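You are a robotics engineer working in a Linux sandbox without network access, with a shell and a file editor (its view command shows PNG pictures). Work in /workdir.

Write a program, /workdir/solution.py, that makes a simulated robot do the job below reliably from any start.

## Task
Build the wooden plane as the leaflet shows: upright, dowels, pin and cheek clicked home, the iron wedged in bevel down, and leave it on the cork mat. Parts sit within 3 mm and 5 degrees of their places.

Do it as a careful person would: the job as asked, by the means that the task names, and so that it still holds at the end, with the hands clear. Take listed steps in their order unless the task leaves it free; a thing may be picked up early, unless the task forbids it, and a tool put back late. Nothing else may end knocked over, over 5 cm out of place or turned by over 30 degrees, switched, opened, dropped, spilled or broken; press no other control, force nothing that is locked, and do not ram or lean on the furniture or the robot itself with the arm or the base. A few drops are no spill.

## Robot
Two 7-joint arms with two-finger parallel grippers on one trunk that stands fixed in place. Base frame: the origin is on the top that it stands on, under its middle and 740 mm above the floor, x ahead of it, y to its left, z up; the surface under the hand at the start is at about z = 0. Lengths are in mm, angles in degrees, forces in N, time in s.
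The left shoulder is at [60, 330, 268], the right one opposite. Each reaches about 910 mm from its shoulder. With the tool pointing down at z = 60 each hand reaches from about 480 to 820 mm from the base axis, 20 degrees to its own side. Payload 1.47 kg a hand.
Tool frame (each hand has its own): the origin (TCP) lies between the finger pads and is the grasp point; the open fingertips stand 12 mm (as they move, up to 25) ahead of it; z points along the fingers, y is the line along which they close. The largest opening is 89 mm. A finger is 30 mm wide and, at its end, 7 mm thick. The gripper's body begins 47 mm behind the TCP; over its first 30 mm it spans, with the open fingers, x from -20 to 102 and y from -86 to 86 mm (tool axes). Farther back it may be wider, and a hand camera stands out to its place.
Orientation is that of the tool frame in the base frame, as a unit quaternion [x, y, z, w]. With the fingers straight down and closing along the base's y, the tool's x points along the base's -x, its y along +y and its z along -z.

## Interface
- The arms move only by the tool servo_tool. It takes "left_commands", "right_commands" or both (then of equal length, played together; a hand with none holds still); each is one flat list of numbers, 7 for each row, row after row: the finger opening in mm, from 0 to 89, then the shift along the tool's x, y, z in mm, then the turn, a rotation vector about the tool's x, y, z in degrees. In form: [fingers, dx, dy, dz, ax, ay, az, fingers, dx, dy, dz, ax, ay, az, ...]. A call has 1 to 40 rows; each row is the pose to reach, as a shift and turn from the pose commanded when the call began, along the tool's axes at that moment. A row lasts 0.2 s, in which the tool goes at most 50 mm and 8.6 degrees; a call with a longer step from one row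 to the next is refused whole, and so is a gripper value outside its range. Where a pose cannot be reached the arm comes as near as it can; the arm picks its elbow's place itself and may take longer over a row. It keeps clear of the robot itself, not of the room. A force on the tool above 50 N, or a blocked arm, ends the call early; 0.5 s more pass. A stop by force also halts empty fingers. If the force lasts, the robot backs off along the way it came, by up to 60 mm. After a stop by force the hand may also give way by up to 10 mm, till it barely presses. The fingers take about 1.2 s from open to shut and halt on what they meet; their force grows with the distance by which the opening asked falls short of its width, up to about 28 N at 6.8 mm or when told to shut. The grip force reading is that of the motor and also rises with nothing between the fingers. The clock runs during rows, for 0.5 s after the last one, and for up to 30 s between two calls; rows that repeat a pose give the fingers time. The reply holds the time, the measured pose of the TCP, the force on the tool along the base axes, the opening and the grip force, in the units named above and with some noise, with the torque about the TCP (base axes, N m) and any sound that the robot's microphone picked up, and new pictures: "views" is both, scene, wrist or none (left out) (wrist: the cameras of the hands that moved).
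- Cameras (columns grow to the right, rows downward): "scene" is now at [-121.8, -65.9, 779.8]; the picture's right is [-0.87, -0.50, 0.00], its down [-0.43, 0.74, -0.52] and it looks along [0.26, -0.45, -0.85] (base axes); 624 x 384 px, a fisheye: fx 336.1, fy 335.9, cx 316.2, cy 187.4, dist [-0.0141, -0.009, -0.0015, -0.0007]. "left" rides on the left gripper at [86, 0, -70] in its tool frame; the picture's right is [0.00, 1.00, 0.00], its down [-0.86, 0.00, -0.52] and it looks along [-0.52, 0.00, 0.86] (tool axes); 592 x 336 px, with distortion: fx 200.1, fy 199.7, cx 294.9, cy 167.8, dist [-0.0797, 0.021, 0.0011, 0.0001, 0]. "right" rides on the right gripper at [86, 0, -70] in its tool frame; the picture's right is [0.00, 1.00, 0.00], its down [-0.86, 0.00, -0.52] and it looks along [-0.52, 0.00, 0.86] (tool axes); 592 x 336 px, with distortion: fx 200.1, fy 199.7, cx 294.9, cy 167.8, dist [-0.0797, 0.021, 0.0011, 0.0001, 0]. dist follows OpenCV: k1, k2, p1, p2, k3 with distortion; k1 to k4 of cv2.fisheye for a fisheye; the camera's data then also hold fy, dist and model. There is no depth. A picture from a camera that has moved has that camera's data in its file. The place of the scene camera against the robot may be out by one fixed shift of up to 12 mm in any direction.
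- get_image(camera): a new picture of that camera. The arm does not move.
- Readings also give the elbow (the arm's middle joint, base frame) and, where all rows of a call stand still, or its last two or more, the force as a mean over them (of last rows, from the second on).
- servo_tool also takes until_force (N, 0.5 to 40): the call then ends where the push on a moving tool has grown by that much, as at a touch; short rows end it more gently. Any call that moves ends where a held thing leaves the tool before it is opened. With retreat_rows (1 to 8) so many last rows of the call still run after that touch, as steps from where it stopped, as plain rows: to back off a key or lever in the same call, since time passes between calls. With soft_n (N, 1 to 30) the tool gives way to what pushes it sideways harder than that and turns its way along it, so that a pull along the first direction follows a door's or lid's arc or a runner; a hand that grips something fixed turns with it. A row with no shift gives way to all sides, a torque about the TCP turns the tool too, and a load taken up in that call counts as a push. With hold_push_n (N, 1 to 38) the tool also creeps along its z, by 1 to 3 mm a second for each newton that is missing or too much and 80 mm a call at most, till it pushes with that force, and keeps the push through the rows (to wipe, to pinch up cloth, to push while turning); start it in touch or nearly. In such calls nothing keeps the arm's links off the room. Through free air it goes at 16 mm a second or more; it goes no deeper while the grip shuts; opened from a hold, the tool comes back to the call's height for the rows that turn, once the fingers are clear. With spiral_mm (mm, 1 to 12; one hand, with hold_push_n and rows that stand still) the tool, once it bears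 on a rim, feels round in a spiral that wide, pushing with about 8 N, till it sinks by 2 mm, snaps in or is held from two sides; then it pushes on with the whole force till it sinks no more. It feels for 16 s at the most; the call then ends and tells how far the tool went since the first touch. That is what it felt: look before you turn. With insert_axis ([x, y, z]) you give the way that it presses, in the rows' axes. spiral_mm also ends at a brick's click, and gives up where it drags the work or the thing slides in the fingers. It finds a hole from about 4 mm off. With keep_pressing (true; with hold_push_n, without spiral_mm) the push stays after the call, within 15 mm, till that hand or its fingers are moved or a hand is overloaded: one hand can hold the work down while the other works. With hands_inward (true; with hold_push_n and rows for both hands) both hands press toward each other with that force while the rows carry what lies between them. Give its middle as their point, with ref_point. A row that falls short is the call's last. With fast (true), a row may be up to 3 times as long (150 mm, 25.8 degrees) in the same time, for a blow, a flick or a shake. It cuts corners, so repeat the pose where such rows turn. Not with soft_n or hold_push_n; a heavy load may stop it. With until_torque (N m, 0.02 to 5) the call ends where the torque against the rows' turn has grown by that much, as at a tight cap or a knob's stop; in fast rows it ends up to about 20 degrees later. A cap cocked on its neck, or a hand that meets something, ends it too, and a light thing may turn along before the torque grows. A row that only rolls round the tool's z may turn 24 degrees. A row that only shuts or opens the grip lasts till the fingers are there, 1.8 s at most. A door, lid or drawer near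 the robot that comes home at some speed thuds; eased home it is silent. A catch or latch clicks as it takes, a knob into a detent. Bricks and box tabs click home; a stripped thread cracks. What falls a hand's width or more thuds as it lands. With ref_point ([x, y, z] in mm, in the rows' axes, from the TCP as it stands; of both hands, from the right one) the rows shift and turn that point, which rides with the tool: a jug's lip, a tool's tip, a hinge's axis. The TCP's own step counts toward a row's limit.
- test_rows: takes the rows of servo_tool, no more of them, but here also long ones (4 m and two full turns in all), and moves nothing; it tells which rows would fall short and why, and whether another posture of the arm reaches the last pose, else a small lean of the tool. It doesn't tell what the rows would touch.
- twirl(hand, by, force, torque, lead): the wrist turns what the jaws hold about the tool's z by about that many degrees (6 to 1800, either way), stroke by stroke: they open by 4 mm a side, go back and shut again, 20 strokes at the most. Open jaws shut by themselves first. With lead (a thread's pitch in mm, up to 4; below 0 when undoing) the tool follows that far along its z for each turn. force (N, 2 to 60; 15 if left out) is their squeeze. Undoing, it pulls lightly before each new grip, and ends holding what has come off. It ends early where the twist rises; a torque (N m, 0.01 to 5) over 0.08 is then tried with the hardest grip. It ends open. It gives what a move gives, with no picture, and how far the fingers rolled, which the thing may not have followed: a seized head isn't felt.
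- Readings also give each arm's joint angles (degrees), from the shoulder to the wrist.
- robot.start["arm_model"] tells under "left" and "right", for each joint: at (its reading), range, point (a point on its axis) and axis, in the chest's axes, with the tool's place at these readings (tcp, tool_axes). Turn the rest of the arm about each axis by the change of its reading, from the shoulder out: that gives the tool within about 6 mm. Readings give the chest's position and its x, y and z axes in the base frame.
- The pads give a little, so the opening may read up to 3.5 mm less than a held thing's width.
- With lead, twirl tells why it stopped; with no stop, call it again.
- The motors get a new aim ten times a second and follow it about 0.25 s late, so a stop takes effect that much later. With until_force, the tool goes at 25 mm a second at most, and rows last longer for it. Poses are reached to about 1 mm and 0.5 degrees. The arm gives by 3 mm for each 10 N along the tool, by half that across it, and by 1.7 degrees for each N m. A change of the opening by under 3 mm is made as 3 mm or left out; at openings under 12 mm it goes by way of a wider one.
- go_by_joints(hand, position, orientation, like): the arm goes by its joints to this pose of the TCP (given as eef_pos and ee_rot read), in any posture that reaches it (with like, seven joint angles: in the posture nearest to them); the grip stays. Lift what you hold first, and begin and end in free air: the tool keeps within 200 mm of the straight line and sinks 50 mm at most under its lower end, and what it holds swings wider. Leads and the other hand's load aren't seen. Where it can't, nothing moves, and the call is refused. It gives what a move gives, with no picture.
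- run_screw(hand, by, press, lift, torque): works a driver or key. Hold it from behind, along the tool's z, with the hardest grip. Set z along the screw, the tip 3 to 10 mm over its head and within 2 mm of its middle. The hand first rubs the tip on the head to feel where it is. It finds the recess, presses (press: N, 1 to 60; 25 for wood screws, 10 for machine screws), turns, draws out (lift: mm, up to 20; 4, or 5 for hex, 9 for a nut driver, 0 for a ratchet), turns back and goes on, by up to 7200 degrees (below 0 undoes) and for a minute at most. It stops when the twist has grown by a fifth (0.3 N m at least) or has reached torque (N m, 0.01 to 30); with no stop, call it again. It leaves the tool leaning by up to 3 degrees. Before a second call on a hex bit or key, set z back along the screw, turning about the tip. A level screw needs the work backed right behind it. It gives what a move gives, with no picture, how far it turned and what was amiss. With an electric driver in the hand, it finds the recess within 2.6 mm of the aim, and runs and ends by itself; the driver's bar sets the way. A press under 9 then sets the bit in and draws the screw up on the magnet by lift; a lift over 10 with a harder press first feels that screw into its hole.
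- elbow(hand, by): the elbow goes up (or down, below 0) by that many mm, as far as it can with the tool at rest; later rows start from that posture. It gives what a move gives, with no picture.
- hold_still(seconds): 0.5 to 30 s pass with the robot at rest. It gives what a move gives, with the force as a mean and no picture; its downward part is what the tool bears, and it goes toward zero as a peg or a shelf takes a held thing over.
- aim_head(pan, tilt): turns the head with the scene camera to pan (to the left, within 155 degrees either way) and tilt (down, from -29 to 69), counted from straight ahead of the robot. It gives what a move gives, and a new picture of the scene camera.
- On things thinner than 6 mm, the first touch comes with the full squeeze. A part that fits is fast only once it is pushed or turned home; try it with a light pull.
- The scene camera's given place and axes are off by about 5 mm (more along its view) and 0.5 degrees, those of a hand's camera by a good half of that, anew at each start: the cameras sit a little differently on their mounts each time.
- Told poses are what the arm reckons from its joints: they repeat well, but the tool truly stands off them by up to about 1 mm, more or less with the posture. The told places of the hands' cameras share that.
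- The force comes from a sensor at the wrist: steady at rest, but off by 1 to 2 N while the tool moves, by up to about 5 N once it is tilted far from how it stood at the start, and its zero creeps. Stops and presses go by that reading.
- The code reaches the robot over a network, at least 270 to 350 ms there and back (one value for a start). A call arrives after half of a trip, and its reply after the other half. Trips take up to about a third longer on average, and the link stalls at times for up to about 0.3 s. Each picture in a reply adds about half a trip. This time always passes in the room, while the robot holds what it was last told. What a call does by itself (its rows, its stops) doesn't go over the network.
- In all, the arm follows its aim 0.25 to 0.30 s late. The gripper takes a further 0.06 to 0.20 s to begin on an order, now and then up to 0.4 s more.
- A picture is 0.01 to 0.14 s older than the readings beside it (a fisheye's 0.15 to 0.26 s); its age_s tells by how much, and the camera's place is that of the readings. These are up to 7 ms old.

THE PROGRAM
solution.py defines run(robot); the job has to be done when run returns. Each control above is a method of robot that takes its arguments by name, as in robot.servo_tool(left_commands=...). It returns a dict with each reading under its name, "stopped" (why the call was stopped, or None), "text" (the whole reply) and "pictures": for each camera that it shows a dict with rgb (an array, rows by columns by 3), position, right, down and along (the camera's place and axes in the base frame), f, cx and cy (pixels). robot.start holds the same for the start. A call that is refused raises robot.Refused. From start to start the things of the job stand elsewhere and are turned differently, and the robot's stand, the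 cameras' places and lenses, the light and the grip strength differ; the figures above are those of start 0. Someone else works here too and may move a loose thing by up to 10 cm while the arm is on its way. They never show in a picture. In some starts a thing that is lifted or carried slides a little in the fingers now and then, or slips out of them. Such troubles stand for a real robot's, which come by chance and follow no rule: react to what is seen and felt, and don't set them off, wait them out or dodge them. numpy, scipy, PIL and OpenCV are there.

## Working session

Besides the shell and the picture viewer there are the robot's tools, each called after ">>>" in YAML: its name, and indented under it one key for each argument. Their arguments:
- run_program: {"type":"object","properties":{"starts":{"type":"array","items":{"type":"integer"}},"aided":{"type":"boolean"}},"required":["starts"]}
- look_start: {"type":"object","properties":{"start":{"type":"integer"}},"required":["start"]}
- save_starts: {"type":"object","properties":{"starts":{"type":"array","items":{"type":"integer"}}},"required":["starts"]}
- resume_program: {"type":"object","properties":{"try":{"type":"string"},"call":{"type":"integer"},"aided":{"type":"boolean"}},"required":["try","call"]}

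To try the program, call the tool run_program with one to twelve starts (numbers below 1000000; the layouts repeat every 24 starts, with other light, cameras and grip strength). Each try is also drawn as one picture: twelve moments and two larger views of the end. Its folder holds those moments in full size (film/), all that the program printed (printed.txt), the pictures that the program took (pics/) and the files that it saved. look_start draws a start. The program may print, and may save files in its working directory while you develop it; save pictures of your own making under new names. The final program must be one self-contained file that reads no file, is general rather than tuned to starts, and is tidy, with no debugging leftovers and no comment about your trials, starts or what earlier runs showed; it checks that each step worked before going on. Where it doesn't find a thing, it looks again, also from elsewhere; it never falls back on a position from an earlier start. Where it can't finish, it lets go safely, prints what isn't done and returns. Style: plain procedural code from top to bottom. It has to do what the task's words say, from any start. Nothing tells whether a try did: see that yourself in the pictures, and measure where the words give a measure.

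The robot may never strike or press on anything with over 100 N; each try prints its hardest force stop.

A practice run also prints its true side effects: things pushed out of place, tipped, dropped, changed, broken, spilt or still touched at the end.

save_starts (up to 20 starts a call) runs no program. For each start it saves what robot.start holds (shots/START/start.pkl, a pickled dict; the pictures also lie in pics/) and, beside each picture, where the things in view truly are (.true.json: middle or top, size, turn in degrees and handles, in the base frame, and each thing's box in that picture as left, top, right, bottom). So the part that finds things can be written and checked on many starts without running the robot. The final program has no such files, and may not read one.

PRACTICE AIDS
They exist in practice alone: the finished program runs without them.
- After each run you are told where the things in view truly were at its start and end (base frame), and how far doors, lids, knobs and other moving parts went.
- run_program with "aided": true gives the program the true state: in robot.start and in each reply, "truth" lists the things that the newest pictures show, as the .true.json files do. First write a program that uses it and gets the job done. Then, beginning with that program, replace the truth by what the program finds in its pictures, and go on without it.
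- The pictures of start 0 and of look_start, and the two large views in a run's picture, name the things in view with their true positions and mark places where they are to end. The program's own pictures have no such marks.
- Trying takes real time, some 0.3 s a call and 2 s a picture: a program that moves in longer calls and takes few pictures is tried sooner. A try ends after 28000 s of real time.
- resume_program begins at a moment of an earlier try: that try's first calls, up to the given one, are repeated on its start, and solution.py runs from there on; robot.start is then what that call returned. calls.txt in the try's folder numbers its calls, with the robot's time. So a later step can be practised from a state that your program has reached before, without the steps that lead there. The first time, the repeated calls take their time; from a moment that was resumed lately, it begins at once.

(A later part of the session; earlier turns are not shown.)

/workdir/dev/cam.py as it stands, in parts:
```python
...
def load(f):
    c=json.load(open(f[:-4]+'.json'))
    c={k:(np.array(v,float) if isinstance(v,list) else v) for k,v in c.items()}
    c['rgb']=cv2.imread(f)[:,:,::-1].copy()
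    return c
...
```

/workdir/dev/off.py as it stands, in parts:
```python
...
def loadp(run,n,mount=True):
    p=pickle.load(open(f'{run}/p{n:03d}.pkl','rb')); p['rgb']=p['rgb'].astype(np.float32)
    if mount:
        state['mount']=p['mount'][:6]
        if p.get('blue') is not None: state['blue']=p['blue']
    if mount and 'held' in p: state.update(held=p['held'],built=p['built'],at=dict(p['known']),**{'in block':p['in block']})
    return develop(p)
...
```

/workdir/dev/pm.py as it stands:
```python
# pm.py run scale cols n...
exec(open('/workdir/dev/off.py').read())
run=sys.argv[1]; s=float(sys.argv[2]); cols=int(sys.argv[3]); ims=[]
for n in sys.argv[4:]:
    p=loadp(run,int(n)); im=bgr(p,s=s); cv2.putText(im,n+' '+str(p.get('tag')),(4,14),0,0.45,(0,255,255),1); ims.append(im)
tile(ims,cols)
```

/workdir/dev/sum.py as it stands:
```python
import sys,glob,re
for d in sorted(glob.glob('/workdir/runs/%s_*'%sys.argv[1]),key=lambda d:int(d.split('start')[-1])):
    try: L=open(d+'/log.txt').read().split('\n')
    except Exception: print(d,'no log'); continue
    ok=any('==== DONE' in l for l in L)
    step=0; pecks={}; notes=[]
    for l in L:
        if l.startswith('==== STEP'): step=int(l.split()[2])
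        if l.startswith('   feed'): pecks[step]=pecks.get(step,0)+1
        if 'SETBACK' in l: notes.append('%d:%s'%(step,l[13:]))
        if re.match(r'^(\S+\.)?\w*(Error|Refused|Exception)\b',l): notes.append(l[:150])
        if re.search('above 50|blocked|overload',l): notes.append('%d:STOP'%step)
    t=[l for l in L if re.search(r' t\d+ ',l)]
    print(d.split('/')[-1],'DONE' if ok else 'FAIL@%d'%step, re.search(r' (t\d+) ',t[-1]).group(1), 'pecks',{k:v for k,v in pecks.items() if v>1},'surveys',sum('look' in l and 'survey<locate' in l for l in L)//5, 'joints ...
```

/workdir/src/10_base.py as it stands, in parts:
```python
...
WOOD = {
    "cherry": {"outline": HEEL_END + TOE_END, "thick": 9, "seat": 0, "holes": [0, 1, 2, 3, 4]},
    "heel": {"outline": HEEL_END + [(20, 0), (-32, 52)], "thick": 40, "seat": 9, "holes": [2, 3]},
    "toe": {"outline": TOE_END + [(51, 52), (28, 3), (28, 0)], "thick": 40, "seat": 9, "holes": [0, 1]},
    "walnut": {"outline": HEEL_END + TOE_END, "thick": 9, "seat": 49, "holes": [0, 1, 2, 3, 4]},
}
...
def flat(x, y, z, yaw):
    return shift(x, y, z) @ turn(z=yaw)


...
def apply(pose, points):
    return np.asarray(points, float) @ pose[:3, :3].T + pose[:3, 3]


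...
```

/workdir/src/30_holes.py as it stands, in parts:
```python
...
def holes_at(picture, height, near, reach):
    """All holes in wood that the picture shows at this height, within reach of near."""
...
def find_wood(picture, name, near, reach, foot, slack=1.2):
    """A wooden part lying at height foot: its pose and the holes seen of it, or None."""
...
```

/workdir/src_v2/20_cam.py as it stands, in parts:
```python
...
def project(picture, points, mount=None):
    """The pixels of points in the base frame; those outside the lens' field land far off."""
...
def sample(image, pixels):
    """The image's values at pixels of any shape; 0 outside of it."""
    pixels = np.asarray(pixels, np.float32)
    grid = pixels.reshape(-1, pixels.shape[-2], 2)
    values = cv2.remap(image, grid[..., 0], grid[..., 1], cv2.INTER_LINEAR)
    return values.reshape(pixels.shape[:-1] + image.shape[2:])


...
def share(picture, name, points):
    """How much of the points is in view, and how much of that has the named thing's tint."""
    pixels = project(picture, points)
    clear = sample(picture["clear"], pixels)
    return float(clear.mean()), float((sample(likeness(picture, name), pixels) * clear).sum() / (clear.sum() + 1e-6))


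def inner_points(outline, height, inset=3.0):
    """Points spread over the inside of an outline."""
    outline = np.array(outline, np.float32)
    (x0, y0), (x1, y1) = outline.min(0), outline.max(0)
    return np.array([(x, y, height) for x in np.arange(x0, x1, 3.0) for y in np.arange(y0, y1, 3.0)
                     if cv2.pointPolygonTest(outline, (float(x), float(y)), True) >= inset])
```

>>> run_program:
  starts: [10,11,13,14,15,16,17,18,19,20,21,22]
  aided: true

```text
start 10: the program ran to its end; ended at 568 s after 332 calls; force stops 0; side effects: none; picture: runs/032_start10/film.png
truly, at the start (base frame, mm): cork mat top [165.0, -330.0, 4.0], turned -90.0 degrees; cherry plane cheek middle [182.0, -325.0, 9.0], turned -104.0 degrees; heel block middle [180.0, -80.0, 20.0], turned -77.0 degrees; toe block middle [28.0, -119.0, 20.0], turned -86.0 degrees; thick plane iron middle [331.0, -570.0, 18.0], turned -104.0 degrees; plane wedge middle [263.0, -554.0, 21.0], turned -104.0 degrees; plane dowel middle [282.0, -40.0, 36.0], turned -88.0 degrees; plane dowel middle [283.0, -74.0, 36.0], turned -88.0 degrees; plane dowel middle [286.0, -142.0, 36.0], turned -88.0 degrees; plane dowel middle [287.0, -176.0, 36.0], turned -88.0 degrees; brass cross pin middle [285.0, -108.0, 36.0], turned -88.0 degrees; walnut plane cheek middle [8.0, -569.0, 5.0], turned -78.0 degrees; wooden plane leaflet middle [465.0, -246.0, 133.0], turned -98.0 degrees; ribbed rest middle [297.0, -562.0, 8.0], turned -104.0 degrees; dowel block middle [285.0, -108.0, 12.0], turned -88.0 degrees; raised panel middle [225.0, 108.0, 9.0], turned -90.0 degrees
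truly, at the end (base frame, mm): cork mat top [165.0, -330.0, 4.0], turned -90.0 degrees; cherry plane cheek middle [262.0, -327.0, 9.0], turned -89.0 degrees; heel block middle [104.0, -18.0, 20.0], turned -80.0 degrees; toe block middle [28.0, -119.0, 20.0], turned -86.0 degrees; thick plane iron middle [331.0, -570.0, 18.0], turned -104.0 degrees; plane wedge middle [263.0, -554.0, 21.0], turned -104.0 degrees; plane dowel middle [259.0, -255.0, 35.0], turned -90.0 degrees; plane dowel middle [252.0, -301.0, 35.0], turned -89.0 degrees; plane dowel middle [251.0, -381.0, 35.0], turned -89.0 degrees; plane dowel middle [268.0, -403.0, 35.0], turned -89.0 degrees; brass cross pin middle [271.0, -334.0, 35.0], turned -104.0 degrees; walnut plane cheek middle [8.0, -569.0, 5.0], turned -78.0 degrees; dowel block middle [283.0, -108.0, 12.0], turned -88.0 degrees; turned door knob middle [65.0, 86.0, 32.0], turned -90.0 degrees; raised panel middle [225.0, 108.0, 9.0], turned -90.0 degrees; door peg middle [84.0, 126.0, 24.0], turned -90.0 degrees

start 11: the program ran to its end; ended at 831 s after 439 calls; force stops 0; side effects: none; picture: runs/032_start11/film.png
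truly, at the start (base frame, mm): cork mat top [165.0, -330.0, 4.0], turned -90.0 degrees; cherry plane cheek middle [186.0, -331.0, 9.0], turned -88.0 degrees; heel block middle [166.0, -93.0, 20.0], turned -108.0 degrees; toe block middle [74.0, -80.0, 20.0], turned -77.0 degrees; thick plane iron middle [261.0, -550.0, 18.0], turned -87.0 degrees; plane wedge middle [191.0, -554.0, 21.0], turned -87.0 degrees; plane dowel middle [305.0, -45.0, 36.0], turned -94.0 degrees; plane dowel middle [303.0, -79.0, 36.0], turned -94.0 degrees; plane dowel middle [298.0, -147.0, 36.0], turned -94.0 degrees; plane dowel middle [296.0, -181.0, 36.0], turned -94.0 degrees; brass cross pin middle [301.0, -113.0, 36.0], turned -94.0 degrees; walnut plane cheek middle [57.0, -589.0, 5.0], turned -71.0 degrees; dowel block middle [301.0, -113.0, 12.0], turned -94.0 degrees; ribbed rest middle [226.0, -552.0, 8.0], turned -87.0 degrees; wooden plane leaflet middle [475.0, -302.0, 133.0], turned -98.0 degrees; raised panel middle [225.0, 108.0, 9.0], turned -90.0 degrees
truly, at the end (base frame, mm): cork mat top [165.0, -330.0, 4.0], turned -90.0 degrees; cherry plane cheek middle [259.0, -327.0, 9.0], turned -90.0 degrees; heel block middle [258.0, -289.0, 33.0], turned -90.0 degrees; toe block middle [74.0, -80.0, 20.0], turned -77.0 degrees; thick plane iron middle [261.0, -550.0, 18.0], turned -87.0 degrees; plane wedge middle [191.0, -554.0, 21.0], turned -87.0 degrees; plane dowel middle [257.0, -255.0, 35.0], turned -90.0 degrees; plane dowel middle [249.0, -301.0, 35.0], turned -91.0 degrees; plane dowel middle [247.0, -381.0, 35.0], turned -90.0 degrees; plane dowel middle [263.0, -403.0, 35.0], turned -90.0 degrees; brass cross pin middle [268.0, -333.0, 35.0], turned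 -90.0 degrees; walnut plane cheek middle [57.0, -589.0, 5.0], turned -71.0 degrees; ribbed rest middle [226.0, -552.0, 8.0], turned -87.0 degrees; panelled door leaflet middle [479.0, 420.0, 133.0], turned -90.0 degrees; raised panel middle [225.0, 200.0, 9.0], turned -90.0 degrees; raised panel middle [225.0, 108.0, 9.0], turned -90.0 degrees

start 13: the program ran to its end; ended at 666 s after 332 calls; force stops 0; side effects: none; picture: runs/032_start13/film.png
truly, at the start (base frame, mm): cork mat top [165.0, -330.0, 4.0], turned -90.0 degrees; cherry plane cheek middle [201.0, -338.0, 9.0], turned -90.0 degrees; heel block middle [191.0, -128.0, 20.0], turned -91.0 degrees; toe block middle [88.0, -105.0, 20.0], turned -75.0 degrees; thick plane iron middle [277.0, -573.0, 18.0], turned -111.0 degrees; plane wedge middle [212.0, -548.0, 21.0], turned -111.0 degrees; plane dowel middle [266.0, -57.0, 36.0], turned -84.0 degrees; plane dowel middle [273.0, -125.0, 36.0], turned -84.0 degrees; plane dowel middle [276.0, -158.0, 36.0], turned -84.0 degrees; brass cross pin middle [270.0, -91.0, 36.0], turned -84.0 degrees; walnut plane cheek middle [4.0, -565.0, 5.0], turned -102.0 degrees; wooden plane leaflet middle [475.0, -253.0, 133.0], turned -90.0 degrees; dowel block middle [270.0, -91.0, 12.0], turned -84.0 degrees; ribbed rest middle [245.0, -561.0, 8.0], turned -111.0 degrees; raised panel middle [225.0, 108.0, 9.0], turned -90.0 degrees
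truly, at the end (base frame, mm): cork mat top [165.0, -330.0, 4.0], turned -90.0 degrees; cherry plane cheek middle [277.0, -341.0, 30.0], turned -91.0 degrees; heel block middle [253.0, -303.0, 30.0], turned -91.0 degrees; toe block middle [252.0, -402.0, 30.0], turned -91.0 degrees; thick plane iron middle [253.0, -321.0, 47.0], turned -91.0 degrees; plane wedge middle [253.0, -327.0, 50.0], turned -91.0 degrees; brass cross pin middle [251.0, -347.0, 39.0], turned -91.0 degrees; walnut plane cheek middle [228.0, -340.0, 30.0], turned -91.0 degrees; wooden plane leaflet middle [475.0, -253.0, 133.0], turned -90.0 degrees; dowel block middle [267.0, -92.0, 12.0], turned -84.0 degrees; ribbed rest middle [245.0, -561.0, 8.0], turned -111.0 degrees; panelled door leaflet middle [479.0, 420.0, 133.0], turned -90.0 degrees; raised panel middle [225.0, 200.0, 9.0], turned -90.0 degrees; raised panel middle [225.0, 108.0, 9.0], turned -90.0 degrees

start 14: the program ran to its end; ended at 707 s after 348 calls; force stops 0; side effects: none; picture: runs/032_start14/film.png
truly, at the start (base frame, mm): cork mat top [165.0, -330.0, 4.0], turned -90.0 degrees; cherry plane cheek middle [187.0, -329.0, 9.0], turned -98.0 degrees; heel block middle [166.0, -74.0, 20.0], turned -69.0 degrees; toe block middle [31.0, -143.0, 20.0], turned -113.0 degrees; thick plane iron middle [219.0, -569.0, 18.0], turned -86.0 degrees; plane wedge middle [149.0, -574.0, 21.0], turned -86.0 degrees; plane dowel middle [253.0, -39.0, 36.0], turned -73.0 degrees; plane dowel middle [263.0, -71.0, 36.0], turned -73.0 degrees; plane dowel middle [283.0, -136.0, 36.0], turned -73.0 degrees; plane dowel middle [293.0, -169.0, 36.0], turned -73.0 degrees; brass cross pin middle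 [273.0, -104.0, 36.0], turned -73.0 degrees; walnut plane cheek middle [38.0, -569.0, 5.0], turned -100.0 degrees; wooden plane leaflet middle [448.0, -228.0, 133.0], turned -88.0 degrees; dowel block middle [273.0, -104.0, 12.0], turned -73.0 degrees; ribbed rest middle [184.0, -571.0, 8.0], turned -86.0 degrees; raised panel middle [225.0, 108.0, 9.0], turned -90.0 degrees
truly, at the end (base frame, mm): cork mat top [165.0, -330.0, 4.0], turned -90.0 degrees; cherry plane cheek middle [275.0, -342.0, 30.0], turned -91.0 degrees; heel block middle [251.0, -303.0, 30.0], turned -91.0 degrees; toe block middle [250.0, -403.0, 30.0], turned -91.0 degrees; thick plane iron middle [250.0, -322.0, 46.0], turned -91.0 degrees; plane wedge middle [250.0, -327.0, 51.0], turned -91.0 degrees; plane dowel middle [250.0, -269.0, 28.0], turned -91.0 degrees; plane dowel middle [249.0, -315.0, 20.0], turned -91.0 degrees; plane dowel middle [248.0, -395.0, 18.0], turned -91.0 degrees; plane dowel middle [248.0, -417.0, 34.0], turned 89.0 degrees; brass cross pin middle [249.0, -348.0, 39.0], turned -91.0 degrees; walnut plane cheek middle [226.0, -341.0, 30.0], turned -91.0 degrees; wooden plane leaflet middle [448.0, -228.0, 133.0], turned -88.0 degrees; dowel block middle [271.0, -105.0, 12.0], turned -73.0 degrees; ribbed rest middle [184.0, -571.0, 8.0], turned -86.0 degrees; panelled door leaflet middle [479.0, 420.0, 133.0], turned -90.0 degrees

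start 15: the program ran to its end; ended at 684 s after 338 calls; force stops 0; side effects: none; picture: runs/032_start15/film.png
truly, at the start (base frame, mm): cork mat top [165.0, -330.0, 4.0], turned -90.0 degrees; cherry plane cheek middle [216.0, -337.0, 9.0], turned -91.0 degrees; heel block middle [156.0, -82.0, 20.0], turned -100.0 degrees; toe block middle [48.0, -126.0, 20.0], turned -64.0 degrees; thick plane iron middle [233.0, -602.0, 18.0], turned -119.0 degrees; plane wedge middle [171.0, -568.0, 21.0], turned -119.0 degrees; plane dowel middle [255.0, -1.0, 36.0], turned -90.0 degrees; plane dowel middle [255.0, -35.0, 36.0], turned -90.0 degrees; plane dowel middle [255.0, -103.0, 36.0], turned -90.0 degrees; plane dowel middle [255.0, -137.0, 36.0], turned -90.0 degrees; brass cross pin middle [255.0, -69.0, 36.0], turned -90.0 degrees; walnut plane cheek middle [-9.0, -564.0, 5.0], turned -86.0 degrees; ribbed rest middle [202.0, -585.0, 8.0], turned -119.0 degrees; wooden plane leaflet middle [468.0, -262.0, 133.0], turned -87.0 degrees; dowel block middle [255.0, -69.0, 12.0], turned -90.0 degrees; raised panel middle [225.0, 108.0, 9.0], turned -90.0 degrees
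truly, at the end (base frame, mm): cork mat top [165.0, -330.0, 4.0], turned -90.0 degrees; cherry plane cheek middle [279.0, -334.0, 30.0], turned -91.0 degrees; heel block middle [255.0, -296.0, 30.0], turned -91.0 degrees; toe block middle [254.0, -395.0, 30.0], turned -91.0 degrees; thick plane iron middle [255.0, -314.0, 47.0], turned -91.0 degrees; plane wedge middle [255.0, -322.0, 49.0], turned -91.0 degrees; brass cross pin middle [253.0, -341.0, 39.0], turned -91.0 degrees; walnut plane cheek middle [230.0, -334.0, 30.0], turned -91.0 degrees; wooden plane leaflet middle [468.0, -262.0, 133.0], turned -87.0 degrees; dowel block middle [255.0, -69.0, 12.0], turned -90.0 degrees; ribbed rest middle [202.0, -585.0, 8.0], turned -119.0 degrees; panelled door leaflet middle [479.0, 420.0, 133.0], turned -90.0 degrees; raised panel middle [225.0, 200.0, 9.0], turned -90.0 degrees; raised panel middle [225.0, 108.0, 9.0], turned -90.0 degrees

start 16: the program ran to its end; ended at 345 s after 175 calls; force stops 0; side effects: none; picture: runs/032_start16/film.png
truly, at the start (base frame, mm): cork mat top [165.0, -330.0, 4.0], turned -90.0 degrees; cherry plane cheek middle [213.0, -336.0, 9.0], turned -95.0 degrees; heel block middle [172.0, -92.0, 20.0], turned -78.0 degrees; toe block middle [39.0, -109.0, 20.0], turned -115.0 degrees; walnut plane cheek middle [8.0, -561.0, 5.0], turned -79.0 degrees; wooden plane leaflet middle [444.0, -347.0, 133.0], turned -85.0 degrees; dowel block middle [265.0, -83.0, 12.0], turned -87.0 degrees; raised panel middle [225.0, 108.0, 9.0], turned -90.0 degrees; raised panel middle [225.0, 200.0, 9.0], turned -90.0 degrees
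truly, at the end (base frame, mm): cork mat top [165.0, -330.0, 4.0], turned -90.0 degrees; cherry plane cheek middle [264.0, -323.0, 9.0], turned -90.0 degrees; heel block middle [168.0, -99.0, 20.0], turned -73.0 degrees; toe block middle [39.0, -109.0, 20.0], turned -115.0 degrees; thick plane iron middle [229.0, -575.0, 18.0], turned -70.0 degrees; plane wedge middle [163.0, -598.0, 21.0], turned -70.0 degrees; plane dowel middle [262.0, -251.0, 35.0], turned -90.0 degrees; plane dowel middle [254.0, -297.0, 35.0], turned -89.0 degrees; plane dowel middle [252.0, -377.0, 35.0], turned -90.0 degrees; plane dowel middle [268.0, -399.0, 35.0], turned -90.0 degrees; brass cross pin middle [273.0, -330.0, 35.0], turned -80.0 degrees; dowel block middle [265.0, -83.0, 12.0], turned -87.0 degrees; turned door knob middle [65.0, 86.0, 32.0], turned -90.0 degrees; raised panel middle [225.0, 108.0, 9.0], turned -90.0 degrees; door peg middle [46.0, 126.0, 24.0], turned -90.0 degrees; peg block middle [65.0, 145.0, 13.0], turned -90.0 degrees

start 17: the program ran to its end; ended at 661 s after 339 calls; force stops 0; side effects: none; picture: runs/032_start17/film.png
truly, at the start (base frame, mm): cork mat top [165.0, -330.0, 4.0], turned -90.0 degrees; cherry plane cheek middle [176.0, -333.0, 9.0], turned -91.0 degrees; heel block middle [151.0, -97.0, 20.0], turned -85.0 degrees; toe block middle [50.0, -145.0, 20.0], turned -71.0 degrees; thick plane iron middle [254.0, -583.0, 18.0], turned -86.0 degrees; plane wedge middle [184.0, -587.0, 21.0], turned -86.0 degrees; plane dowel middle [290.0, -5.0, 36.0], turned -94.0 degrees; plane dowel middle [288.0, -39.0, 36.0], turned -94.0 degrees; plane dowel middle [283.0, -106.0, 36.0], turned -94.0 degrees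; plane dowel middle [281.0, -140.0, 36.0], turned -94.0 degrees; brass cross pin middle [286.0, -73.0, 36.0], turned -94.0 degrees; walnut plane cheek middle [95.0, -604.0, 5.0], turned -90.0 degrees; ribbed rest middle [219.0, -585.0, 8.0], turned -86.0 degrees; dowel block middle [286.0, -73.0, 12.0], turned -94.0 degrees; raised panel middle [225.0, 108.0, 9.0], turned -90.0 degrees; wooden plane leaflet middle [465.0, -400.0, 133.0], turned -105.0 degrees
truly, at the end (base frame, mm): cork mat top [165.0, -330.0, 4.0], turned -90.0 degrees; cherry plane cheek middle [277.0, -340.0, 30.0], turned -90.0 degrees; heel block middle [253.0, -302.0, 30.0], turned -90.0 degrees; toe block middle [253.0, -401.0, 30.0], turned -90.0 degrees; thick plane iron middle [253.0, -319.0, 47.0], turned -90.0 degrees; plane wedge middle [254.0, -327.0, 50.0], turned -90.0 degrees; plane dowel middle [251.0, -268.0, 28.0], turned -90.0 degrees; plane dowel middle [251.0, -314.0, 20.0], turned -90.0 degrees; plane dowel middle [251.0, -394.0, 18.0], turned -90.0 degrees; plane dowel middle [251.0, -416.0, 34.0], turned -90.0 degrees; brass cross pin middle [251.0, -346.0, 39.0], turned -90.0 degrees; walnut plane cheek middle [228.0, -340.0, 30.0], turned -90.0 degrees; wooden plane leaflet middle [465.0, -400.0, 133.0], turned -105.0 degrees; dowel block middle [285.0, -74.0, 12.0], turned -93.0 degrees; ribbed rest middle [219.0, -585.0, 8.0], turned -86.0 degrees; panelled door leaflet middle [479.0, 420.0, 133.0], turned -90.0 degrees

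start 18: the program ran to its end; ended at 690 s after 349 calls; force stops 0; side effects: none; picture: runs/032_start18/film.png
truly, at the start (base frame, mm): cork mat top [165.0, -330.0, 4.0], turned -90.0 degrees; cherry plane cheek middle [217.0, -320.0, 9.0], turned -86.0 degrees; heel block middle [145.0, -77.0, 20.0], turned -97.0 degrees; toe block middle [4.0, -153.0, 20.0], turned -106.0 degrees; thick plane iron middle [266.0, -576.0, 18.0], turned -67.0 degrees; plane wedge middle [202.0, -604.0, 21.0], turned -67.0 degrees; plane dowel middle [238.0, -40.0, 36.0], turned -83.0 degrees; plane dowel middle [242.0, -74.0, 36.0], turned -83.0 degrees; plane dowel middle [250.0, -141.0, 36.0], turned -83.0 degrees; plane dowel middle [255.0, -175.0, 36.0], turned -83.0 degrees; brass cross pin middle [246.0, -107.0, 36.0], turned -83.0 degrees; walnut plane cheek middle [64.0, -616.0, 5.0], turned -72.0 degrees; wooden plane leaflet middle [476.0, -197.0, 133.0], turned -87.0 degrees; dowel block middle [246.0, -107.0, 12.0], turned -83.0 degrees; raised panel middle [225.0, 108.0, 9.0], turned -90.0 degrees; ribbed rest middle [234.0, -590.0, 8.0], turned -67.0 degrees
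truly, at the end (base frame, mm): cork mat top [165.0, -330.0, 4.0], turned -90.0 degrees; cherry plane cheek middle [278.0, -336.0, 31.0], turned -90.0 degrees; heel block middle [254.0, -298.0, 30.0], turned -91.0 degrees; toe block middle [253.0, -397.0, 30.0], turned -90.0 degrees; thick plane iron middle [254.0, -316.0, 47.0], turned -91.0 degrees; plane wedge middle [255.0, -326.0, 47.0], turned -90.0 degrees; plane dowel middle [253.0, -264.0, 28.0], turned -91.0 degrees; plane dowel middle [252.0, -310.0, 20.0], turned -91.0 degrees; plane dowel middle [252.0, -390.0, 19.0], turned -90.0 degrees; plane dowel middle [252.0, -412.0, 35.0], turned 90.0 degrees; brass cross pin middle [252.0, -343.0, 39.0], turned -90.0 degrees; walnut plane cheek middle [229.0, -336.0, 31.0], turned -90.0 degrees; wooden plane leaflet middle [476.0, -197.0, 133.0], turned -87.0 degrees; dowel block middle [246.0, -108.0, 12.0], turned -83.0 degrees; ribbed rest middle [234.0, -590.0, 8.0], turned -67.0 degrees; panelled door leaflet middle [479.0, 420.0, 133.0], turned -90.0 degrees

start 19: the program ran to its end; ended at 692 s after 337 calls; force stops 0; side effects: none; picture: runs/032_start19/film.png
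truly, at the start (base frame, mm): cork mat top [165.0, -330.0, 4.0], turned -90.0 degrees; cherry plane cheek middle [204.0, -331.0, 9.0], turned -103.0 degrees; heel block middle [175.0, -110.0, 20.0], turned -68.0 degrees; toe block middle [57.0, -132.0, 20.0], turned -83.0 degrees; thick plane iron middle [267.0, -596.0, 18.0], turned -93.0 degrees; plane wedge middle [197.0, -593.0, 21.0], turned -93.0 degrees; plane dowel middle [269.0, -34.0, 36.0], turned -88.0 degrees; plane dowel middle [271.0, -68.0, 36.0], turned -88.0 degrees; plane dowel middle [273.0, -136.0, 36.0], turned -88.0 degrees; plane dowel middle [274.0, -170.0, 36.0], turned -88.0 degrees; brass cross pin middle [272.0, -102.0, 36.0], turned -88.0 degrees; walnut plane cheek middle [90.0, -577.0, 5.0], turned -83.0 degrees; dowel block middle [272.0, -102.0, 12.0], turned -88.0 degrees; wooden plane leaflet middle [456.0, -329.0, 133.0], turned -101.0 degrees; ribbed rest middle [232.0, -595.0, 8.0], turned -93.0 degrees; raised panel middle [225.0, 108.0, 9.0], turned -90.0 degrees
truly, at the end (base frame, mm): cork mat top [165.0, -330.0, 4.0], turned -90.0 degrees; cherry plane cheek middle [277.0, -340.0, 30.0], turned -90.0 degrees; heel block middle [253.0, -302.0, 30.0], turned -90.0 degrees; toe block middle [252.0, -401.0, 30.0], turned -90.0 degrees; thick plane iron middle [253.0, -320.0, 46.0], turned -90.0 degrees; plane wedge middle [253.0, -326.0, 51.0], turned -90.0 degrees; brass cross pin middle [251.0, -347.0, 39.0], turned -90.0 degrees; walnut plane cheek middle [228.0, -340.0, 30.0], turned -90.0 degrees; wooden plane leaflet middle [456.0, -329.0, 133.0], turned -101.0 degrees; dowel block middle [272.0, -102.0, 12.0], turned -88.0 degrees; ribbed rest middle [232.0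, -595.0, 8.0], turned -93.0 degrees; panelled door leaflet middle [479.0, 420.0, 133.0], turned -90.0 degrees; raised panel middle [225.0, 200.0, 9.0], turned -90.0 degrees; raised panel middle [225.0, 108.0, 9.0], turned -90.0 degrees

start 20: the program ran to its end; ended at 740 s after 362 calls; force stops 0; side effects: none; picture: runs/032_start20/film.png
truly, at the start (base frame, mm): cork mat top [165.0, -330.0, 4.0], turned -90.0 degrees; cherry plane cheek middle [223.0, -337.0, 9.0], turned -90.0 degrees; heel block middle [142.0, -88.0, 20.0], turned -80.0 degrees; toe block middle [46.0, -113.0, 20.0], turned -73.0 degrees; thick plane iron middle [240.0, -545.0, 18.0], turned -69.0 degrees; plane wedge middle [175.0, -570.0, 21.0], turned -69.0 degrees; plane dowel middle [234.0, -93.0, 36.0], turned -81.0 degrees; plane dowel middle [239.0, -126.0, 36.0], turned -81.0 degrees; brass cross pin middle [228.0, -59.0, 36.0], turned -81.0 degrees; walnut plane cheek middle [6.0, -558.0, 5.0], turned -103.0 degrees; dowel block middle [228.0, -59.0, 12.0], turned -81.0 degrees; ribbed rest middle [208.0, -557.0, 8.0], turned -69.0 degrees; raised panel middle [225.0, 108.0, 9.0], turned -90.0 degrees; wooden plane leaflet middle [467.0, -374.0, 133.0], turned -106.0 degrees; raised panel middle [225.0, 200.0, 9.0], turned -90.0 degrees
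truly, at the end (base frame, mm): cork mat top [165.0, -330.0, 4.0], turned -90.0 degrees; cherry plane cheek middle [279.0, -338.0, 30.0], turned -90.0 degrees; heel block middle [254.0, -300.0, 30.0], turned -90.0 degrees; toe block middle [254.0, -399.0, 30.0], turned -90.0 degrees; thick plane iron middle [254.0, -317.0, 47.0], turned -90.0 degrees; plane wedge middle [254.0, -325.0, 50.0], turned -89.0 degrees; plane dowel middle [253.0, -392.0, 18.0], turned -90.0 degrees; plane dowel middle [253.0, -414.0, 34.0], turned -90.0 degrees; brass cross pin middle [253.0, -344.0, 39.0], turned -90.0 degrees; walnut plane cheek middle [230.0, -338.0, 30.0], turned -90.0 degrees; wooden plane leaflet middle [467.0, -374.0, 133.0], turned -106.0 degrees; ribbed rest middle [208.0, -557.0, 8.0], turned -69.0 degrees; dowel block middle [228.0, -59.0, 12.0], turned -81.0 degrees; panelled door leaflet middle [479.0, 420.0, 133.0], turned -90.0 degrees; raised panel middle [225.0, 200.0, 9.0], turned -90.0 degrees; raised panel middle [225.0, 108.0, 9.0], turned -90.0 degrees

start 21: the program ran to its end; ended at 675 s after 336 calls; force stops 0; side effects: none; picture: runs/032_start21/film.png
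truly, at the start (base frame, mm): cork mat top [165.0, -330.0, 4.0], turned -90.0 degrees; cherry plane cheek middle [178.0, -329.0, 9.0], turned -92.0 degrees; heel block middle [197.0, -131.0, 20.0], turned -91.0 degrees; toe block middle [70.0, -97.0, 20.0], turned -102.0 degrees; thick plane iron middle [254.0, -536.0, 18.0], turned -66.0 degrees; plane wedge middle [190.0, -565.0, 21.0], turned -66.0 degrees; plane dowel middle [265.0, -35.0, 36.0], turned -86.0 degrees; plane dowel middle [267.0, -69.0, 36.0], turned -86.0 degrees; plane dowel middle [272.0, -137.0, 36.0], turned -86.0 degrees; plane dowel middle [274.0, -171.0, 36.0], turned -86.0 degrees; brass cross pin middle [270.0, -103.0, 36.0], turned -86.0 degrees; walnut plane cheek middle [10.0, -573.0, 5.0], turned -98.0 degrees; dowel block middle [270.0, -103.0, 12.0], turned -86.0 degrees; ribbed rest middle [222.0, -551.0, 8.0], turned -66.0 degrees; wooden plane leaflet middle [433.0, -317.0, 133.0], turned -91.0 degrees; raised panel middle [225.0, 108.0, 9.0], turned -90.0 degrees
truly, at the end (base frame, mm): cork mat top [165.0, -330.0, 4.0], turned -90.0 degrees; cherry plane cheek middle [277.0, -343.0, 30.0], turned -90.0 degrees; heel block middle [252.0, -305.0, 30.0], turned -90.0 degrees; toe block middle [252.0, -404.0, 30.0], turned -90.0 degrees; thick plane iron middle [252.0, -323.0, 46.0], turned -90.0 degrees; plane wedge middle [252.0, -329.0, 51.0], turned -90.0 degrees; brass cross pin middle [251.0, -350.0, 39.0], turned -90.0 degrees; walnut plane cheek middle [228.0, -343.0, 30.0], turned -90.0 degrees; wooden plane leaflet middle [433.0, -317.0, 133.0], turned -91.0 degrees; dowel block middle [268.0, -104.0, 12.0], turned -86.0 degrees; ribbed rest middle [222.0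, -551.0, 8.0], turned -66.0 degrees; panelled door leaflet middle [479.0, 420.0, 133.0], turned -90.0 degrees; raised panel middle [225.0, 200.0, 9.0], turned -90.0 degrees; raised panel middle [225.0, 108.0, 9.0], turned -90.0 degrees

start 22: the program ran to its end; ended at 383 s after 197 calls; force stops 0; side effects: none; picture: runs/032_start22/film.png
truly, at the start (base frame, mm): cork mat top [165.0, -330.0, 4.0], turned -90.0 degrees; cherry plane cheek middle [187.0, -323.0, 9.0], turned -98.0 degrees; heel block middle [150.0, -118.0, 20.0], turned -75.0 degrees; toe block middle [20.0, -103.0, 20.0], turned -91.0 degrees; thick plane iron middle [231.0, -547.0, 18.0], turned -92.0 degrees; plane dowel middle [258.0, -78.0, 36.0], turned -90.0 degrees; plane dowel middle [259.0, -146.0, 36.0], turned -90.0 degrees; plane dowel middle [259.0, -180.0, 36.0], turned -90.0 degrees; brass cross pin middle [258.0, -112.0, 36.0], turned -90.0 degrees; walnut plane cheek middle [41.0, -612.0, 5.0], turned -85.0 degrees; wooden plane leaflet middle [451.0, -292.0, 133.0], turned -96.0 degrees; ribbed rest middle [196.0, -546.0, 8.0], turned -92.0 degrees; dowel block middle [258.0, -112.0, 12.0], turned -90.0 degrees; raised panel middle [225.0, 108.0, 9.0], turned -90.0 degrees
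truly, at the end (base frame, mm): cork mat top [165.0, -330.0, 4.0], turned -90.0 degrees; cherry plane cheek middle [263.0, -328.0, 9.0], turned -89.0 degrees; heel block middle [149.0, -118.0, 20.0], turned -76.0 degrees; toe block middle [20.0, -103.0, 20.0], turned -91.0 degrees; thick plane iron middle [231.0, -547.0, 18.0], turned -92.0 degrees; plane wedge middle [161.0, -545.0, 21.0], turned -92.0 degrees; plane dowel middle [260.0, -256.0, 35.0], turned -89.0 degrees; plane dowel middle [253.0, -303.0, 35.0], turned -89.0 degrees; plane dowel middle [252.0, -383.0, 35.0], turned 91.0 degrees; plane dowel middle [269.0, -404.0, 35.0], turned 91.0 degrees; brass cross pin middle [272.0, -335.0, 35.0], turned -89.0 degrees; dowel block middle [259.0, -112.0, 12.0], turned -89.0 degrees; turned door knob middle [65.0, 86.0, 32.0], turned -90.0 degrees; raised panel middle [225.0, 108.0, 9.0], turned -90.0 degrees; peg block middle [65.0, 145.0, 13.0], turned -90.0 degrees; door peg middle [46.0, 202.0, 24.0], turned -90.0 degrees
```

```bash
cd /workdir; python dev/sum.py 032; for s in 10 16 22 11; do echo "--- $s"; grep -n -B4 -A3 "SETBACK" runs/032_start$s/log.txt | cut -c1-260 | head -30; done
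```

```text
032_start10 FAIL@7 t560 pecks {} surveys 6 joints 0 ['7:the fingers did not close on the part', '7:the heel was not found within reach', '7:the heel was not found within reach', '7:the heel was not found within reach']
032_start11 FAIL@8 t829 pecks {7: 2} surveys 8 joints 0 ['8:the toe was not found within reach', '8:the toe was not found within reach', '8:the toe was not found within reach', '8:the toe was not found within reach']
032_start13 DONE t665 pecks {9: 2} surveys 0 joints 0 
032_start14 DONE t706 pecks {2: 2, 8: 6} surveys 0 joints 0 
032_start15 DONE t683 pecks {9: 2} surveys 0 joints 0 
032_start16 FAIL@7 t344 pecks {4: 2} surveys 0 joints 0 ['7:the part slipped out of the fingers']
032_start17 DONE t661 pecks {2: 2, 6: 2} surveys 0 joints 0 
032_start18 DONE t690 pecks {9: 4} surveys 0 joints 0 
032_start19 DONE t691 pecks {6: 2, 14: 3} surveys 0 joints 0 
032_start20 DONE t739 pecks {4: 7, 5: 2, 6: 2, 7: 6} surveys 0 joints 0 
032_start21 DONE t674 pecks {4: 2} surveys 0 joints 0 
032_start22 FAIL@7 t382 pecks {2: 3, 3: 4, 4: 6, 6: 2} surveys 0 joints 0 ['7:the part slipped out of the fingers']
--- 10
214-   found heel [ 163.1  -121.83    0.  ] -76.56 ERR [-0.33  0.69] 0.4
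215-167 move<grasp<fit_wood  t335 [174.2, -57.8, 101.2] F [0.4, 0.1, 0.2] w 68.0 q 105 -4 -30 142 -14 64 -18  
216-168 feel<grasp<fit_wood {'until_force': 8} t340 [174.0, -57.4, 45.5] F [0.5, -0.1, 0.1] w 68.0 q 104 5 -29 145 -11 53 -20  
217-169 set_fingers<grasp<fit_wood  t343 [174.0, -57.3, 45.6] F [0.7, -0.2, -0.1] w 40.0 q 104 5 -29 145 -11 53 -20  
218:==== SETBACK the fingers did not close on the part
219-   look 31 run<<module>
220-   ALL heel block [104.0, -18.0, 20.0] yaw -80 tilt 0 z [0.0, 40.0] | dowel block [283.0, -108.0, 12.0] yaw -88 tilt 0 z [0.0, 24.0]
221-== dump set07_0 after call 170
--
273-222 test right hand would fall short: row 1 (row 1: the arm would meet the robot's body; short by 10.0 mm and 6.0 degrees; no clear posture reaches the last pose from here; it does with the tool turned by [-5.0, 29.0, -5.0] degrees about the base axes)
274-   costs [   inf 151.9     inf  42.49 145.63    inf  39.76    inf]
275-223 test right hand would fall short: row 1 (row 1: the arm would meet the robot's body; short by 199.0 mm and 38.0 degrees; no clear posture reaches the last pose from here)
276-224 test right hand would fall short: row 1 (row 1: the arm would meet the robot's body; short by 237.0 mm and 73.0 degrees; no clear posture reaches the last pose from here)
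277:==== SETBACK the heel was not found within reach
278-   look 44 run<<module>
279-   ALL heel block [104.0, -18.0, 20.0] yaw -80 tilt 0 z [0.0, 40.0] | dowel block [283.0, -108.0, 12.0] yaw -88 tilt 0 z [0.0, 24.0]
280-== dump set07_1 after call 225
--
326-272 test right hand would fall short: row 1 (row 1: the arm would meet the robot's body; short by 7.0 mm and 4.0 degrees; no clear posture reaches the last pose from here; it does with the tool turned by [-5.0, 29.0, 5.0] degrees about the base axes)
327-273 test right hand would fall short: row 1 (row 1: the arm would meet the robot's body; short by 4.0 mm and 1.0 degrees; no clear posture reaches the last pose from here; it does with the tool turned by [-2.0, 13.0, 6.0] degrees about the base axes)
328-274 test right hand would fall short: row 1 (row 1: the arm would meet the robot's body; short by 4.0 mm and 2.0 degrees; no clear posture reaches the last pose from here; it does with the tool turned by [-2.0, 13.0, 6.0] degrees about the base axes)
329-275 test right hand would fall short: row 1 (row 1: the arm would meet the robot's body; short by 10.0 mm and 6.0 degrees; no clear posture reaches the last pose from here; it does with the tool turned by [-5.0, 29.0, -5.0] degrees about the base axes)
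330:==== SETBACK the heel was not found within reach
331-   look 57 run<<module>
332-   ALL heel block [104.0, -18.0, 20.0] yaw -80 tilt 0 z [0.0, 40.0] | dowel block [283.0, -108.0, 12.0] yaw -88 tilt 0 z [0.0, 24.0]
333-== dump set07_2 after call 276
--
385-328 test right hand would fall short: row 1 (row 1: the arm would meet the robot's body; short by 10.0 mm and 6.0 degrees; no clear posture reaches the last pose from here; it does with the tool turned by [-5.0, 29.0, -5.0] degrees about the base axes)
386-   costs [   inf 152.38    inf  42.73 146.15    inf  39.92    inf]
387-329 test right hand would fall short: row 1 (row 1: the arm would meet the robot's body; short by 199.0 mm and 38.0 degrees; no clear posture reaches the last pose from here)
--- 16
218-169 feel<grasp<fit_wood {'until_force': 8} t337 [168.0, -71.1, 45.6] F [0.5, 0.0, 0.3] w 68.0 q 91 2 -16 147 -12 53 -16  
219-170 set_fingers<grasp<fit_wood  t340 [168.0, -71.0, 45.8] F [0.7, -0.1, 0.8] w 52.1 q 91 2 -16 147 -12 53 -16  
220-171 move<fit_wood  t342 [167.3, -70.4, 125.6] F [0.3, 0.3, 0.0] w 39.9 q 95 -9 -19 143 -14 69 -16 stopped in row 7 : the held thing left the tool; the commanded pose is now the measured one 
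221-   DROPPED [ 153.14 -133.69   79.66]
222:==== SETBACK the part slipped out of the fingers
223-   look 31 run<<module>
224-   ALL heel block [168.0, -99.0, 20.0] yaw -73 tilt 0 z [0.0, 40.0] | dowel block [265.0, -83.0, 12.0] yaw -87 tilt 0 z [0.0, 24.0]
225-== dump set07_0 after call 172
--- 22
254-191 feel<grasp<fit_wood {'until_force': 8} t376 [144.9, -99.1, 46.2] F [0.2, -0.4, 0.8] w 67.9 q 90 -3 -12 154 -14 52 -15  
255-192 set_fingers<grasp<fit_wood  t378 [144.8, -99.0, 46.3] F [0.2, -0.2, 0.8] w 52.1 q 90 -3 -12 154 -14 52 -15  
256-193 move<fit_wood  t380 [145.2, -99.3, 116.3] F [0.2, -0.4, 0.5] w 40.0 q 93 -15 -14 151 -14 67 -16 stopped in row 6 : the held thing left the tool; the commanded pose is now the measured one 
257-   DROPPED [ 134.91 -162.92   70.14]
258:==== SETBACK the part slipped out of the fingers
259-   look 31 run<<module>
260-   ALL heel block [149.0, -118.0, 20.0] yaw -76 tilt 0 z [0.0, 40.0] | toe block [20.0, -103.0, 20.0] yaw -91 tilt 0 z [0.0, 40.0] | dowel block [259.0, -112.0, 12.0] yaw -89 tilt 0 z [0.0, 24.0]
261-== dump set07_0 after call 194
--- 11
294-250 test right hand would fall short: row 1 (row 1: the arm would meet the robot's body; short by 349.0 mm and 13.0 degrees; another posture of the arm reaches the last pose)
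295-251 test right hand would fall short: row 1 (row 1: joint 2, 4 at its end (1 is at the shoulder); short by 119.0 mm and 124.0 degrees; another posture of the arm reaches the last pose)
296-252 travel<hover_over<locate  t498 [49.3, -611.2, 145.4] F [0.1, 0.4, -0.4] w 88.8 q -70 -62 -43 177 -42 38 0  
297-   look 51 locate<fit_wood
298:==== SETBACK the toe was not found within reach
299-   look 52 run<<module>
300-   ALL walnut plane cheek [57.0, -589.0, 5.0] yaw -71 tilt 0 z [0.0, 9.0]
301-== dump set08_0 after call 255
--
351-   look 68 locate<fit_wood
352-   costs [24.    4.95   inf 10.43  3.72 25.56  4.71   inf]
353-313 travel<hover_over<locate  t608 [38.0, -551.4, 144.1] F [0.3, 0.1, -0.4] w 88.8 q -77 -38 -15 161 -12 66 -3  
354-   look 69 locate<fit_wood
355:==== SETBACK the toe was not found within reach
356-   look 70 run<<module>
357-   ALL walnut plane cheek [57.0, -589.0, 5.0] yaw -71 tilt 0 z [0.0, 9.0]
358-== dump set08_1 after call 316
--
408-   costs [ 55.4    3.19 137.21   3.06   4.13  11.     3.52 142.37]
409-372 test right hand would fall short: row 1 (row 1: joint 2, 4 at its end (1 is at the shoulder); short by 227.0 mm and 72.0 degrees; another posture of the arm reaches the last pose)
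410-374 travel<hover_over<locate  t718 [47.5, -609.0, 146.0] F [0.0, 0.5, 0.1] w 88.8 q -97 -54 0 180 19 33 -39  
411-   look 87 locate<fit_wood
412:==== SETBACK the toe was not found within reach
413-   look 88 run<<module>
414-   ALL walnut plane cheek [57.0, -589.0, 5.0] yaw -71 tilt 0 z [0.0, 9.0]
415-== dump set08_2 after call 377
--
465-   look 104 locate<fit_wood
466-   costs [ 20.53   4.93 116.21   5.36   3.74  22.12   1.93 117.59]
467-435 travel<hover_over<locate  t829 [42.3, -555.8, 146.2] F [0.1, 0.0, -0.1] w 88.8 q -56 -24 -30 150 -16 77 -2  
```

```bash
cd /workdir; awk '/==== STEP 8/,/SETBACK/' runs/032_start11/log.txt | cut -c1-300 | head -32; python - <<'E'
import json
for s in range(24):
    T={}
    for c in ('scene','right','left'):
        for t in json.load(open(f'/workdir/shots/{s}/pics/000_{c}.true.json'))['things']: T[t['name']]=t
    print(s,[(T[n]['centre'][:2],T[n]['yaw']) for n in ('toe block','heel block') if n in T])
E
```

```text
==== STEP 8 fit the toe block
   costs [ 5.89  5.99  4.51  7.21  6.73 10.88  7.64 15.54]
187 travel<hover_over<locate  t376 [71.4, -66.7, 144.9] F [0.1, 0.2, -0.2] w 88.8 q 104 -12 -11 143 -7 74 -7  
188 test right hand would fall short: row 1 (row 1: the arm would meet the robot's body; short by 5.0 mm and 0.0 degrees; no clear posture reaches the last pose from here; it does with the tool turned by [-3.0, 13.0, -6.0] degrees about the base axes)
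191 travel<hover_over<locate  t380 [72.8, -71.6, 142.7] F [0.5, 0.1, -0.2] w 88.8 q 101 -28 -12 156 -9 62 -7  
192 travel<hover_over<locate  t381 [74.7, -72.7, 144.5] F [0.1, 0.3, -0.4] w 88.8 q 101 -29 -12 156 -9 62 -8  
   look 33 locate<fit_wood
   found toe [ 33.1  -25.15   0.  ] -76.69 ERR [-1.44  0.99] 0.3
   costs [0.]
195 test right hand would fall short: row 1 (row 1: the arm would meet the robot's body; short by 117.0 mm and 4.0 degrees; another posture of the arm reaches the last pose)
196 travel<hover_over<locate  t389 [258.8, -385.4, 156.8] F [0.1, 0.4, -0.4] w 88.8 q 43 -75 -41 167 -48 90 -55  
   look 34 locate<fit_wood
   spot body [ 231.84 -325.86    4.  ] -89.62 share 0.77
   hole misses None
   found body [ 231.84 -325.86    4.  ] -89.62 ERR [-1.16  1.31] 0.4
   costs [ 5.98  6.86  4.46  7.41  7.61 10.97  7.82 15.78]
201 travel<hover_over<locate  t398 [71.2, -70.7, 146.5] F [0.2, 0.2, -0.8] w 88.8 q 100 -13 -8 144 -6 74 -7  
   look 35 locate<fit_wood
204 travel<survey<locate  t403 [103.8, -84.5, 240.4] F [0.6, 0.1, -0.3] w 88.8 q 91 -58 -9 159 -9 68 8  
   look 36 survey<locate
206 travel<survey<locate  t407 [236.9, -154.1, 240.4] F [-0.1, 0.1, -0.5] w 88.8 q 68 -60 -18 159 -19 70 17  
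   look 37 survey<locate
208 travel<survey<locate  t411 [270.5, -330.3, 239.6] F [0.2, 0.4, -0.3] w 88.8 q 37 -76 -24 162 -28 84 30  
   look 38 survey<locate
210 travel<survey<locate  t416 [236.8, -507.4, 239.2] F [0.0, 0.3, -0.3] w 88.8 q 11 -75 -36 156 -42 87 42  
   look 39 survey<locate
212 travel<survey<locate  t420 [81.7, -579.2, 240.1] F [0.0, 0.0, -0.5] w 88.8 q -15 -85 -39 154 -49 98 51  
   look 40 survey<locate
   costs [ 5.97  6.48  4.46  5.06  7.24 10.98  5.45 16.35]
214 test right hand would fall short: row 1 (row 1: the arm would meet the robot's body; short by 433.0 mm and 139.0 degrees; another posture of the arm reaches the last pose)
216 travel<hover_over<locate  t428 [74.5, -68.0, 145.9] F [0.1, -0.2, -0.4] w 88.8 q 117 -14 -26 143 -9 74 -2  
   look 41 locate<fit_wood
0 [([80.0, -119.0], -89.0), ([172.0, -112.0], -115.0)]
1 [([5.0, -156.0], -73.0), ([200.0, -125.0], -85.0)]
2 [([53.0, -147.0], -92.0), ([191.0, -115.0], -82.0)]
3 [([37.0, -136.0], -85.0), ([149.0, -89.0], -97.0)]
4 [([56.0, -136.0], -64.0), ([142.0, -94.0], -83.0)]
5 [([45.0, -136.0], -76.0), ([151.0, -114.0], -91.0)]
6 [([14.0, -115.0], -85.0), ([161.0, -96.0], -88.0)]
7 [([63.0, -88.0], -94.0), ([175.0, -120.0], -105.0)]
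8 [([108.0, -130.0], -85.0), ([184.0, -85.0], -95.0)]
9 [([45.0, -143.0], -98.0), ([171.0, -124.0], -88.0)]
10 [([28.0, -119.0], -86.0), ([180.0, -80.0], -77.0)]
11 [([74.0, -80.0], -77.0), ([166.0, -93.0], -108.0)]
12 [([1.0, -148.0], -110.0), ([159.0, -123.0], -84.0)]
13 [([88.0, -105.0], -75.0), ([191.0, -128.0], -91.0)]
14 [([31.0, -143.0], -113.0), ([166.0, -74.0], -69.0)]
15 [([48.0, -126.0], -64.0), ([156.0, -82.0], -100.0)]
16 [([39.0, -109.0], -115.0), ([172.0, -92.0], -78.0)]
17 [([50.0, -145.0], -71.0), ([151.0, -97.0], -85.0)]
18 [([4.0, -153.0], -106.0), ([145.0, -77.0], -97.0)]
19 [([57.0, -132.0], -83.0), ([175.0, -110.0], -68.0)]
20 [([46.0, -113.0], -73.0), ([142.0, -88.0], -80.0)]
21 [([70.0, -97.0], -102.0), ([197.0, -131.0], -91.0)]
22 [([20.0, -103.0], -91.0), ([150.0, -118.0], -75.0)]
23 [([5.0, -154.0], -85.0), ([174.0, -80.0], -57.0)]
```

View /workdir/runs/032_start10/film.png

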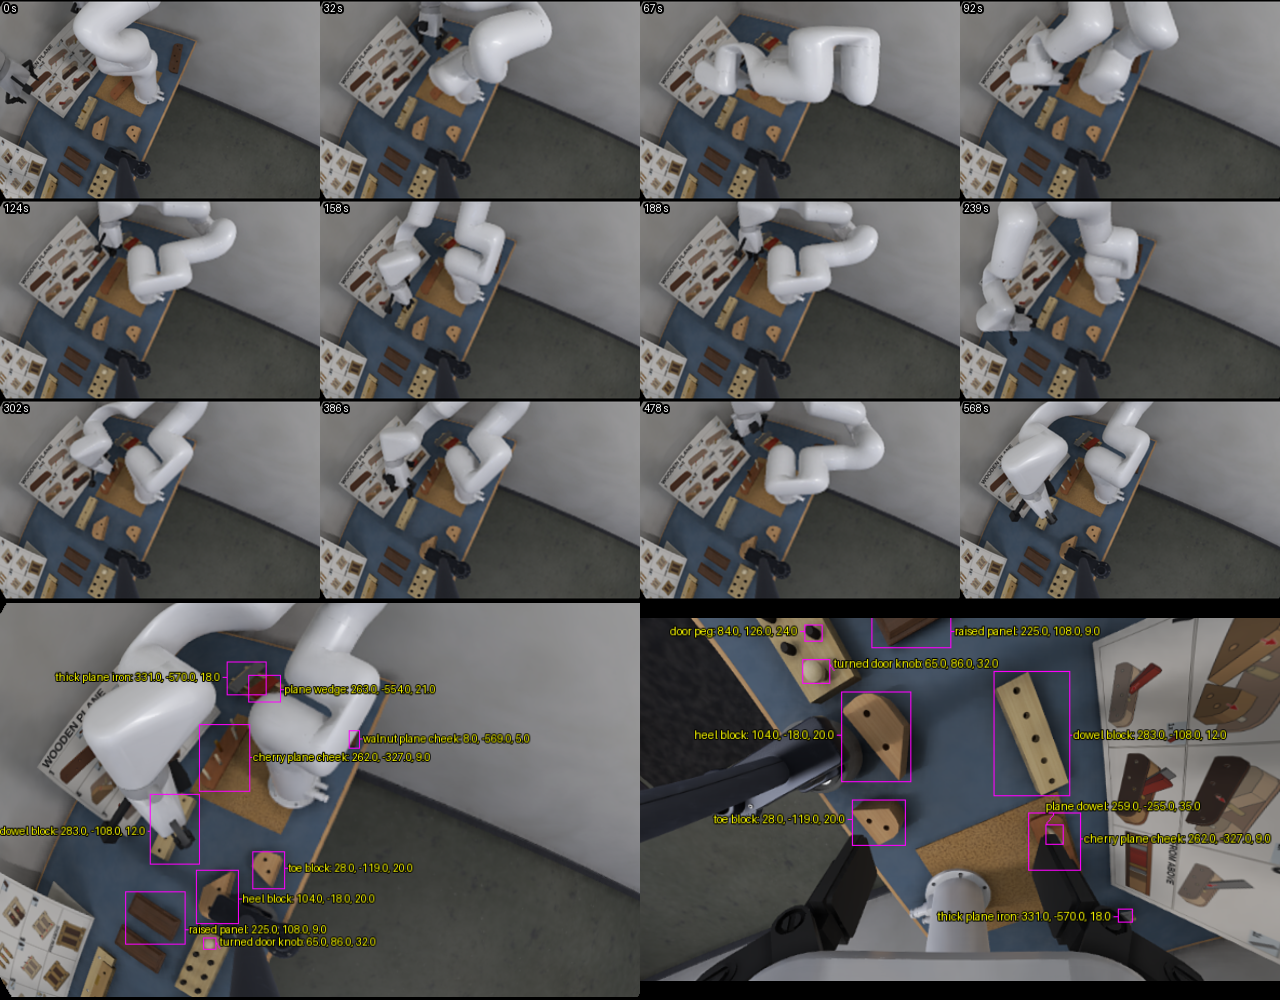

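```bash
cd /workdir; python dev/pm.py runs/032_start11 1 2 33 35 41 36; python - <<'E'
exec(open('/workdir/dev/off.py').read())
for n in (33,35,41):
    p=loadp('runs/032_start11',n)
    print(n,holes_at(p,40,np.array([74,-80]),60), find_wood(p,'toe',np.array([74,-80]),130,0) is not None)
    pose=flat(33.1,-25.15,0,-76.69)
    print(share(p,'toe',apply(pose,inner_points(WOOD['toe']['outline'],40))), np.median(sample(p['tint'],project(p,apply(pose,inner_points(WOOD['toe']['outline'],40)))),0))
E
```

```text
33 [[ 79.82 -92.22  40.  ]
 [ 59.13 -74.45  40.  ]] True
(1.0, 0.8698970079421997) [0.43 0.54]
35 [] False
(1.0, 0.4563409686088562) [0.39 0.41]
41 [] False
(1.0, 0.4862730801105499) [0.4  0.45]
```

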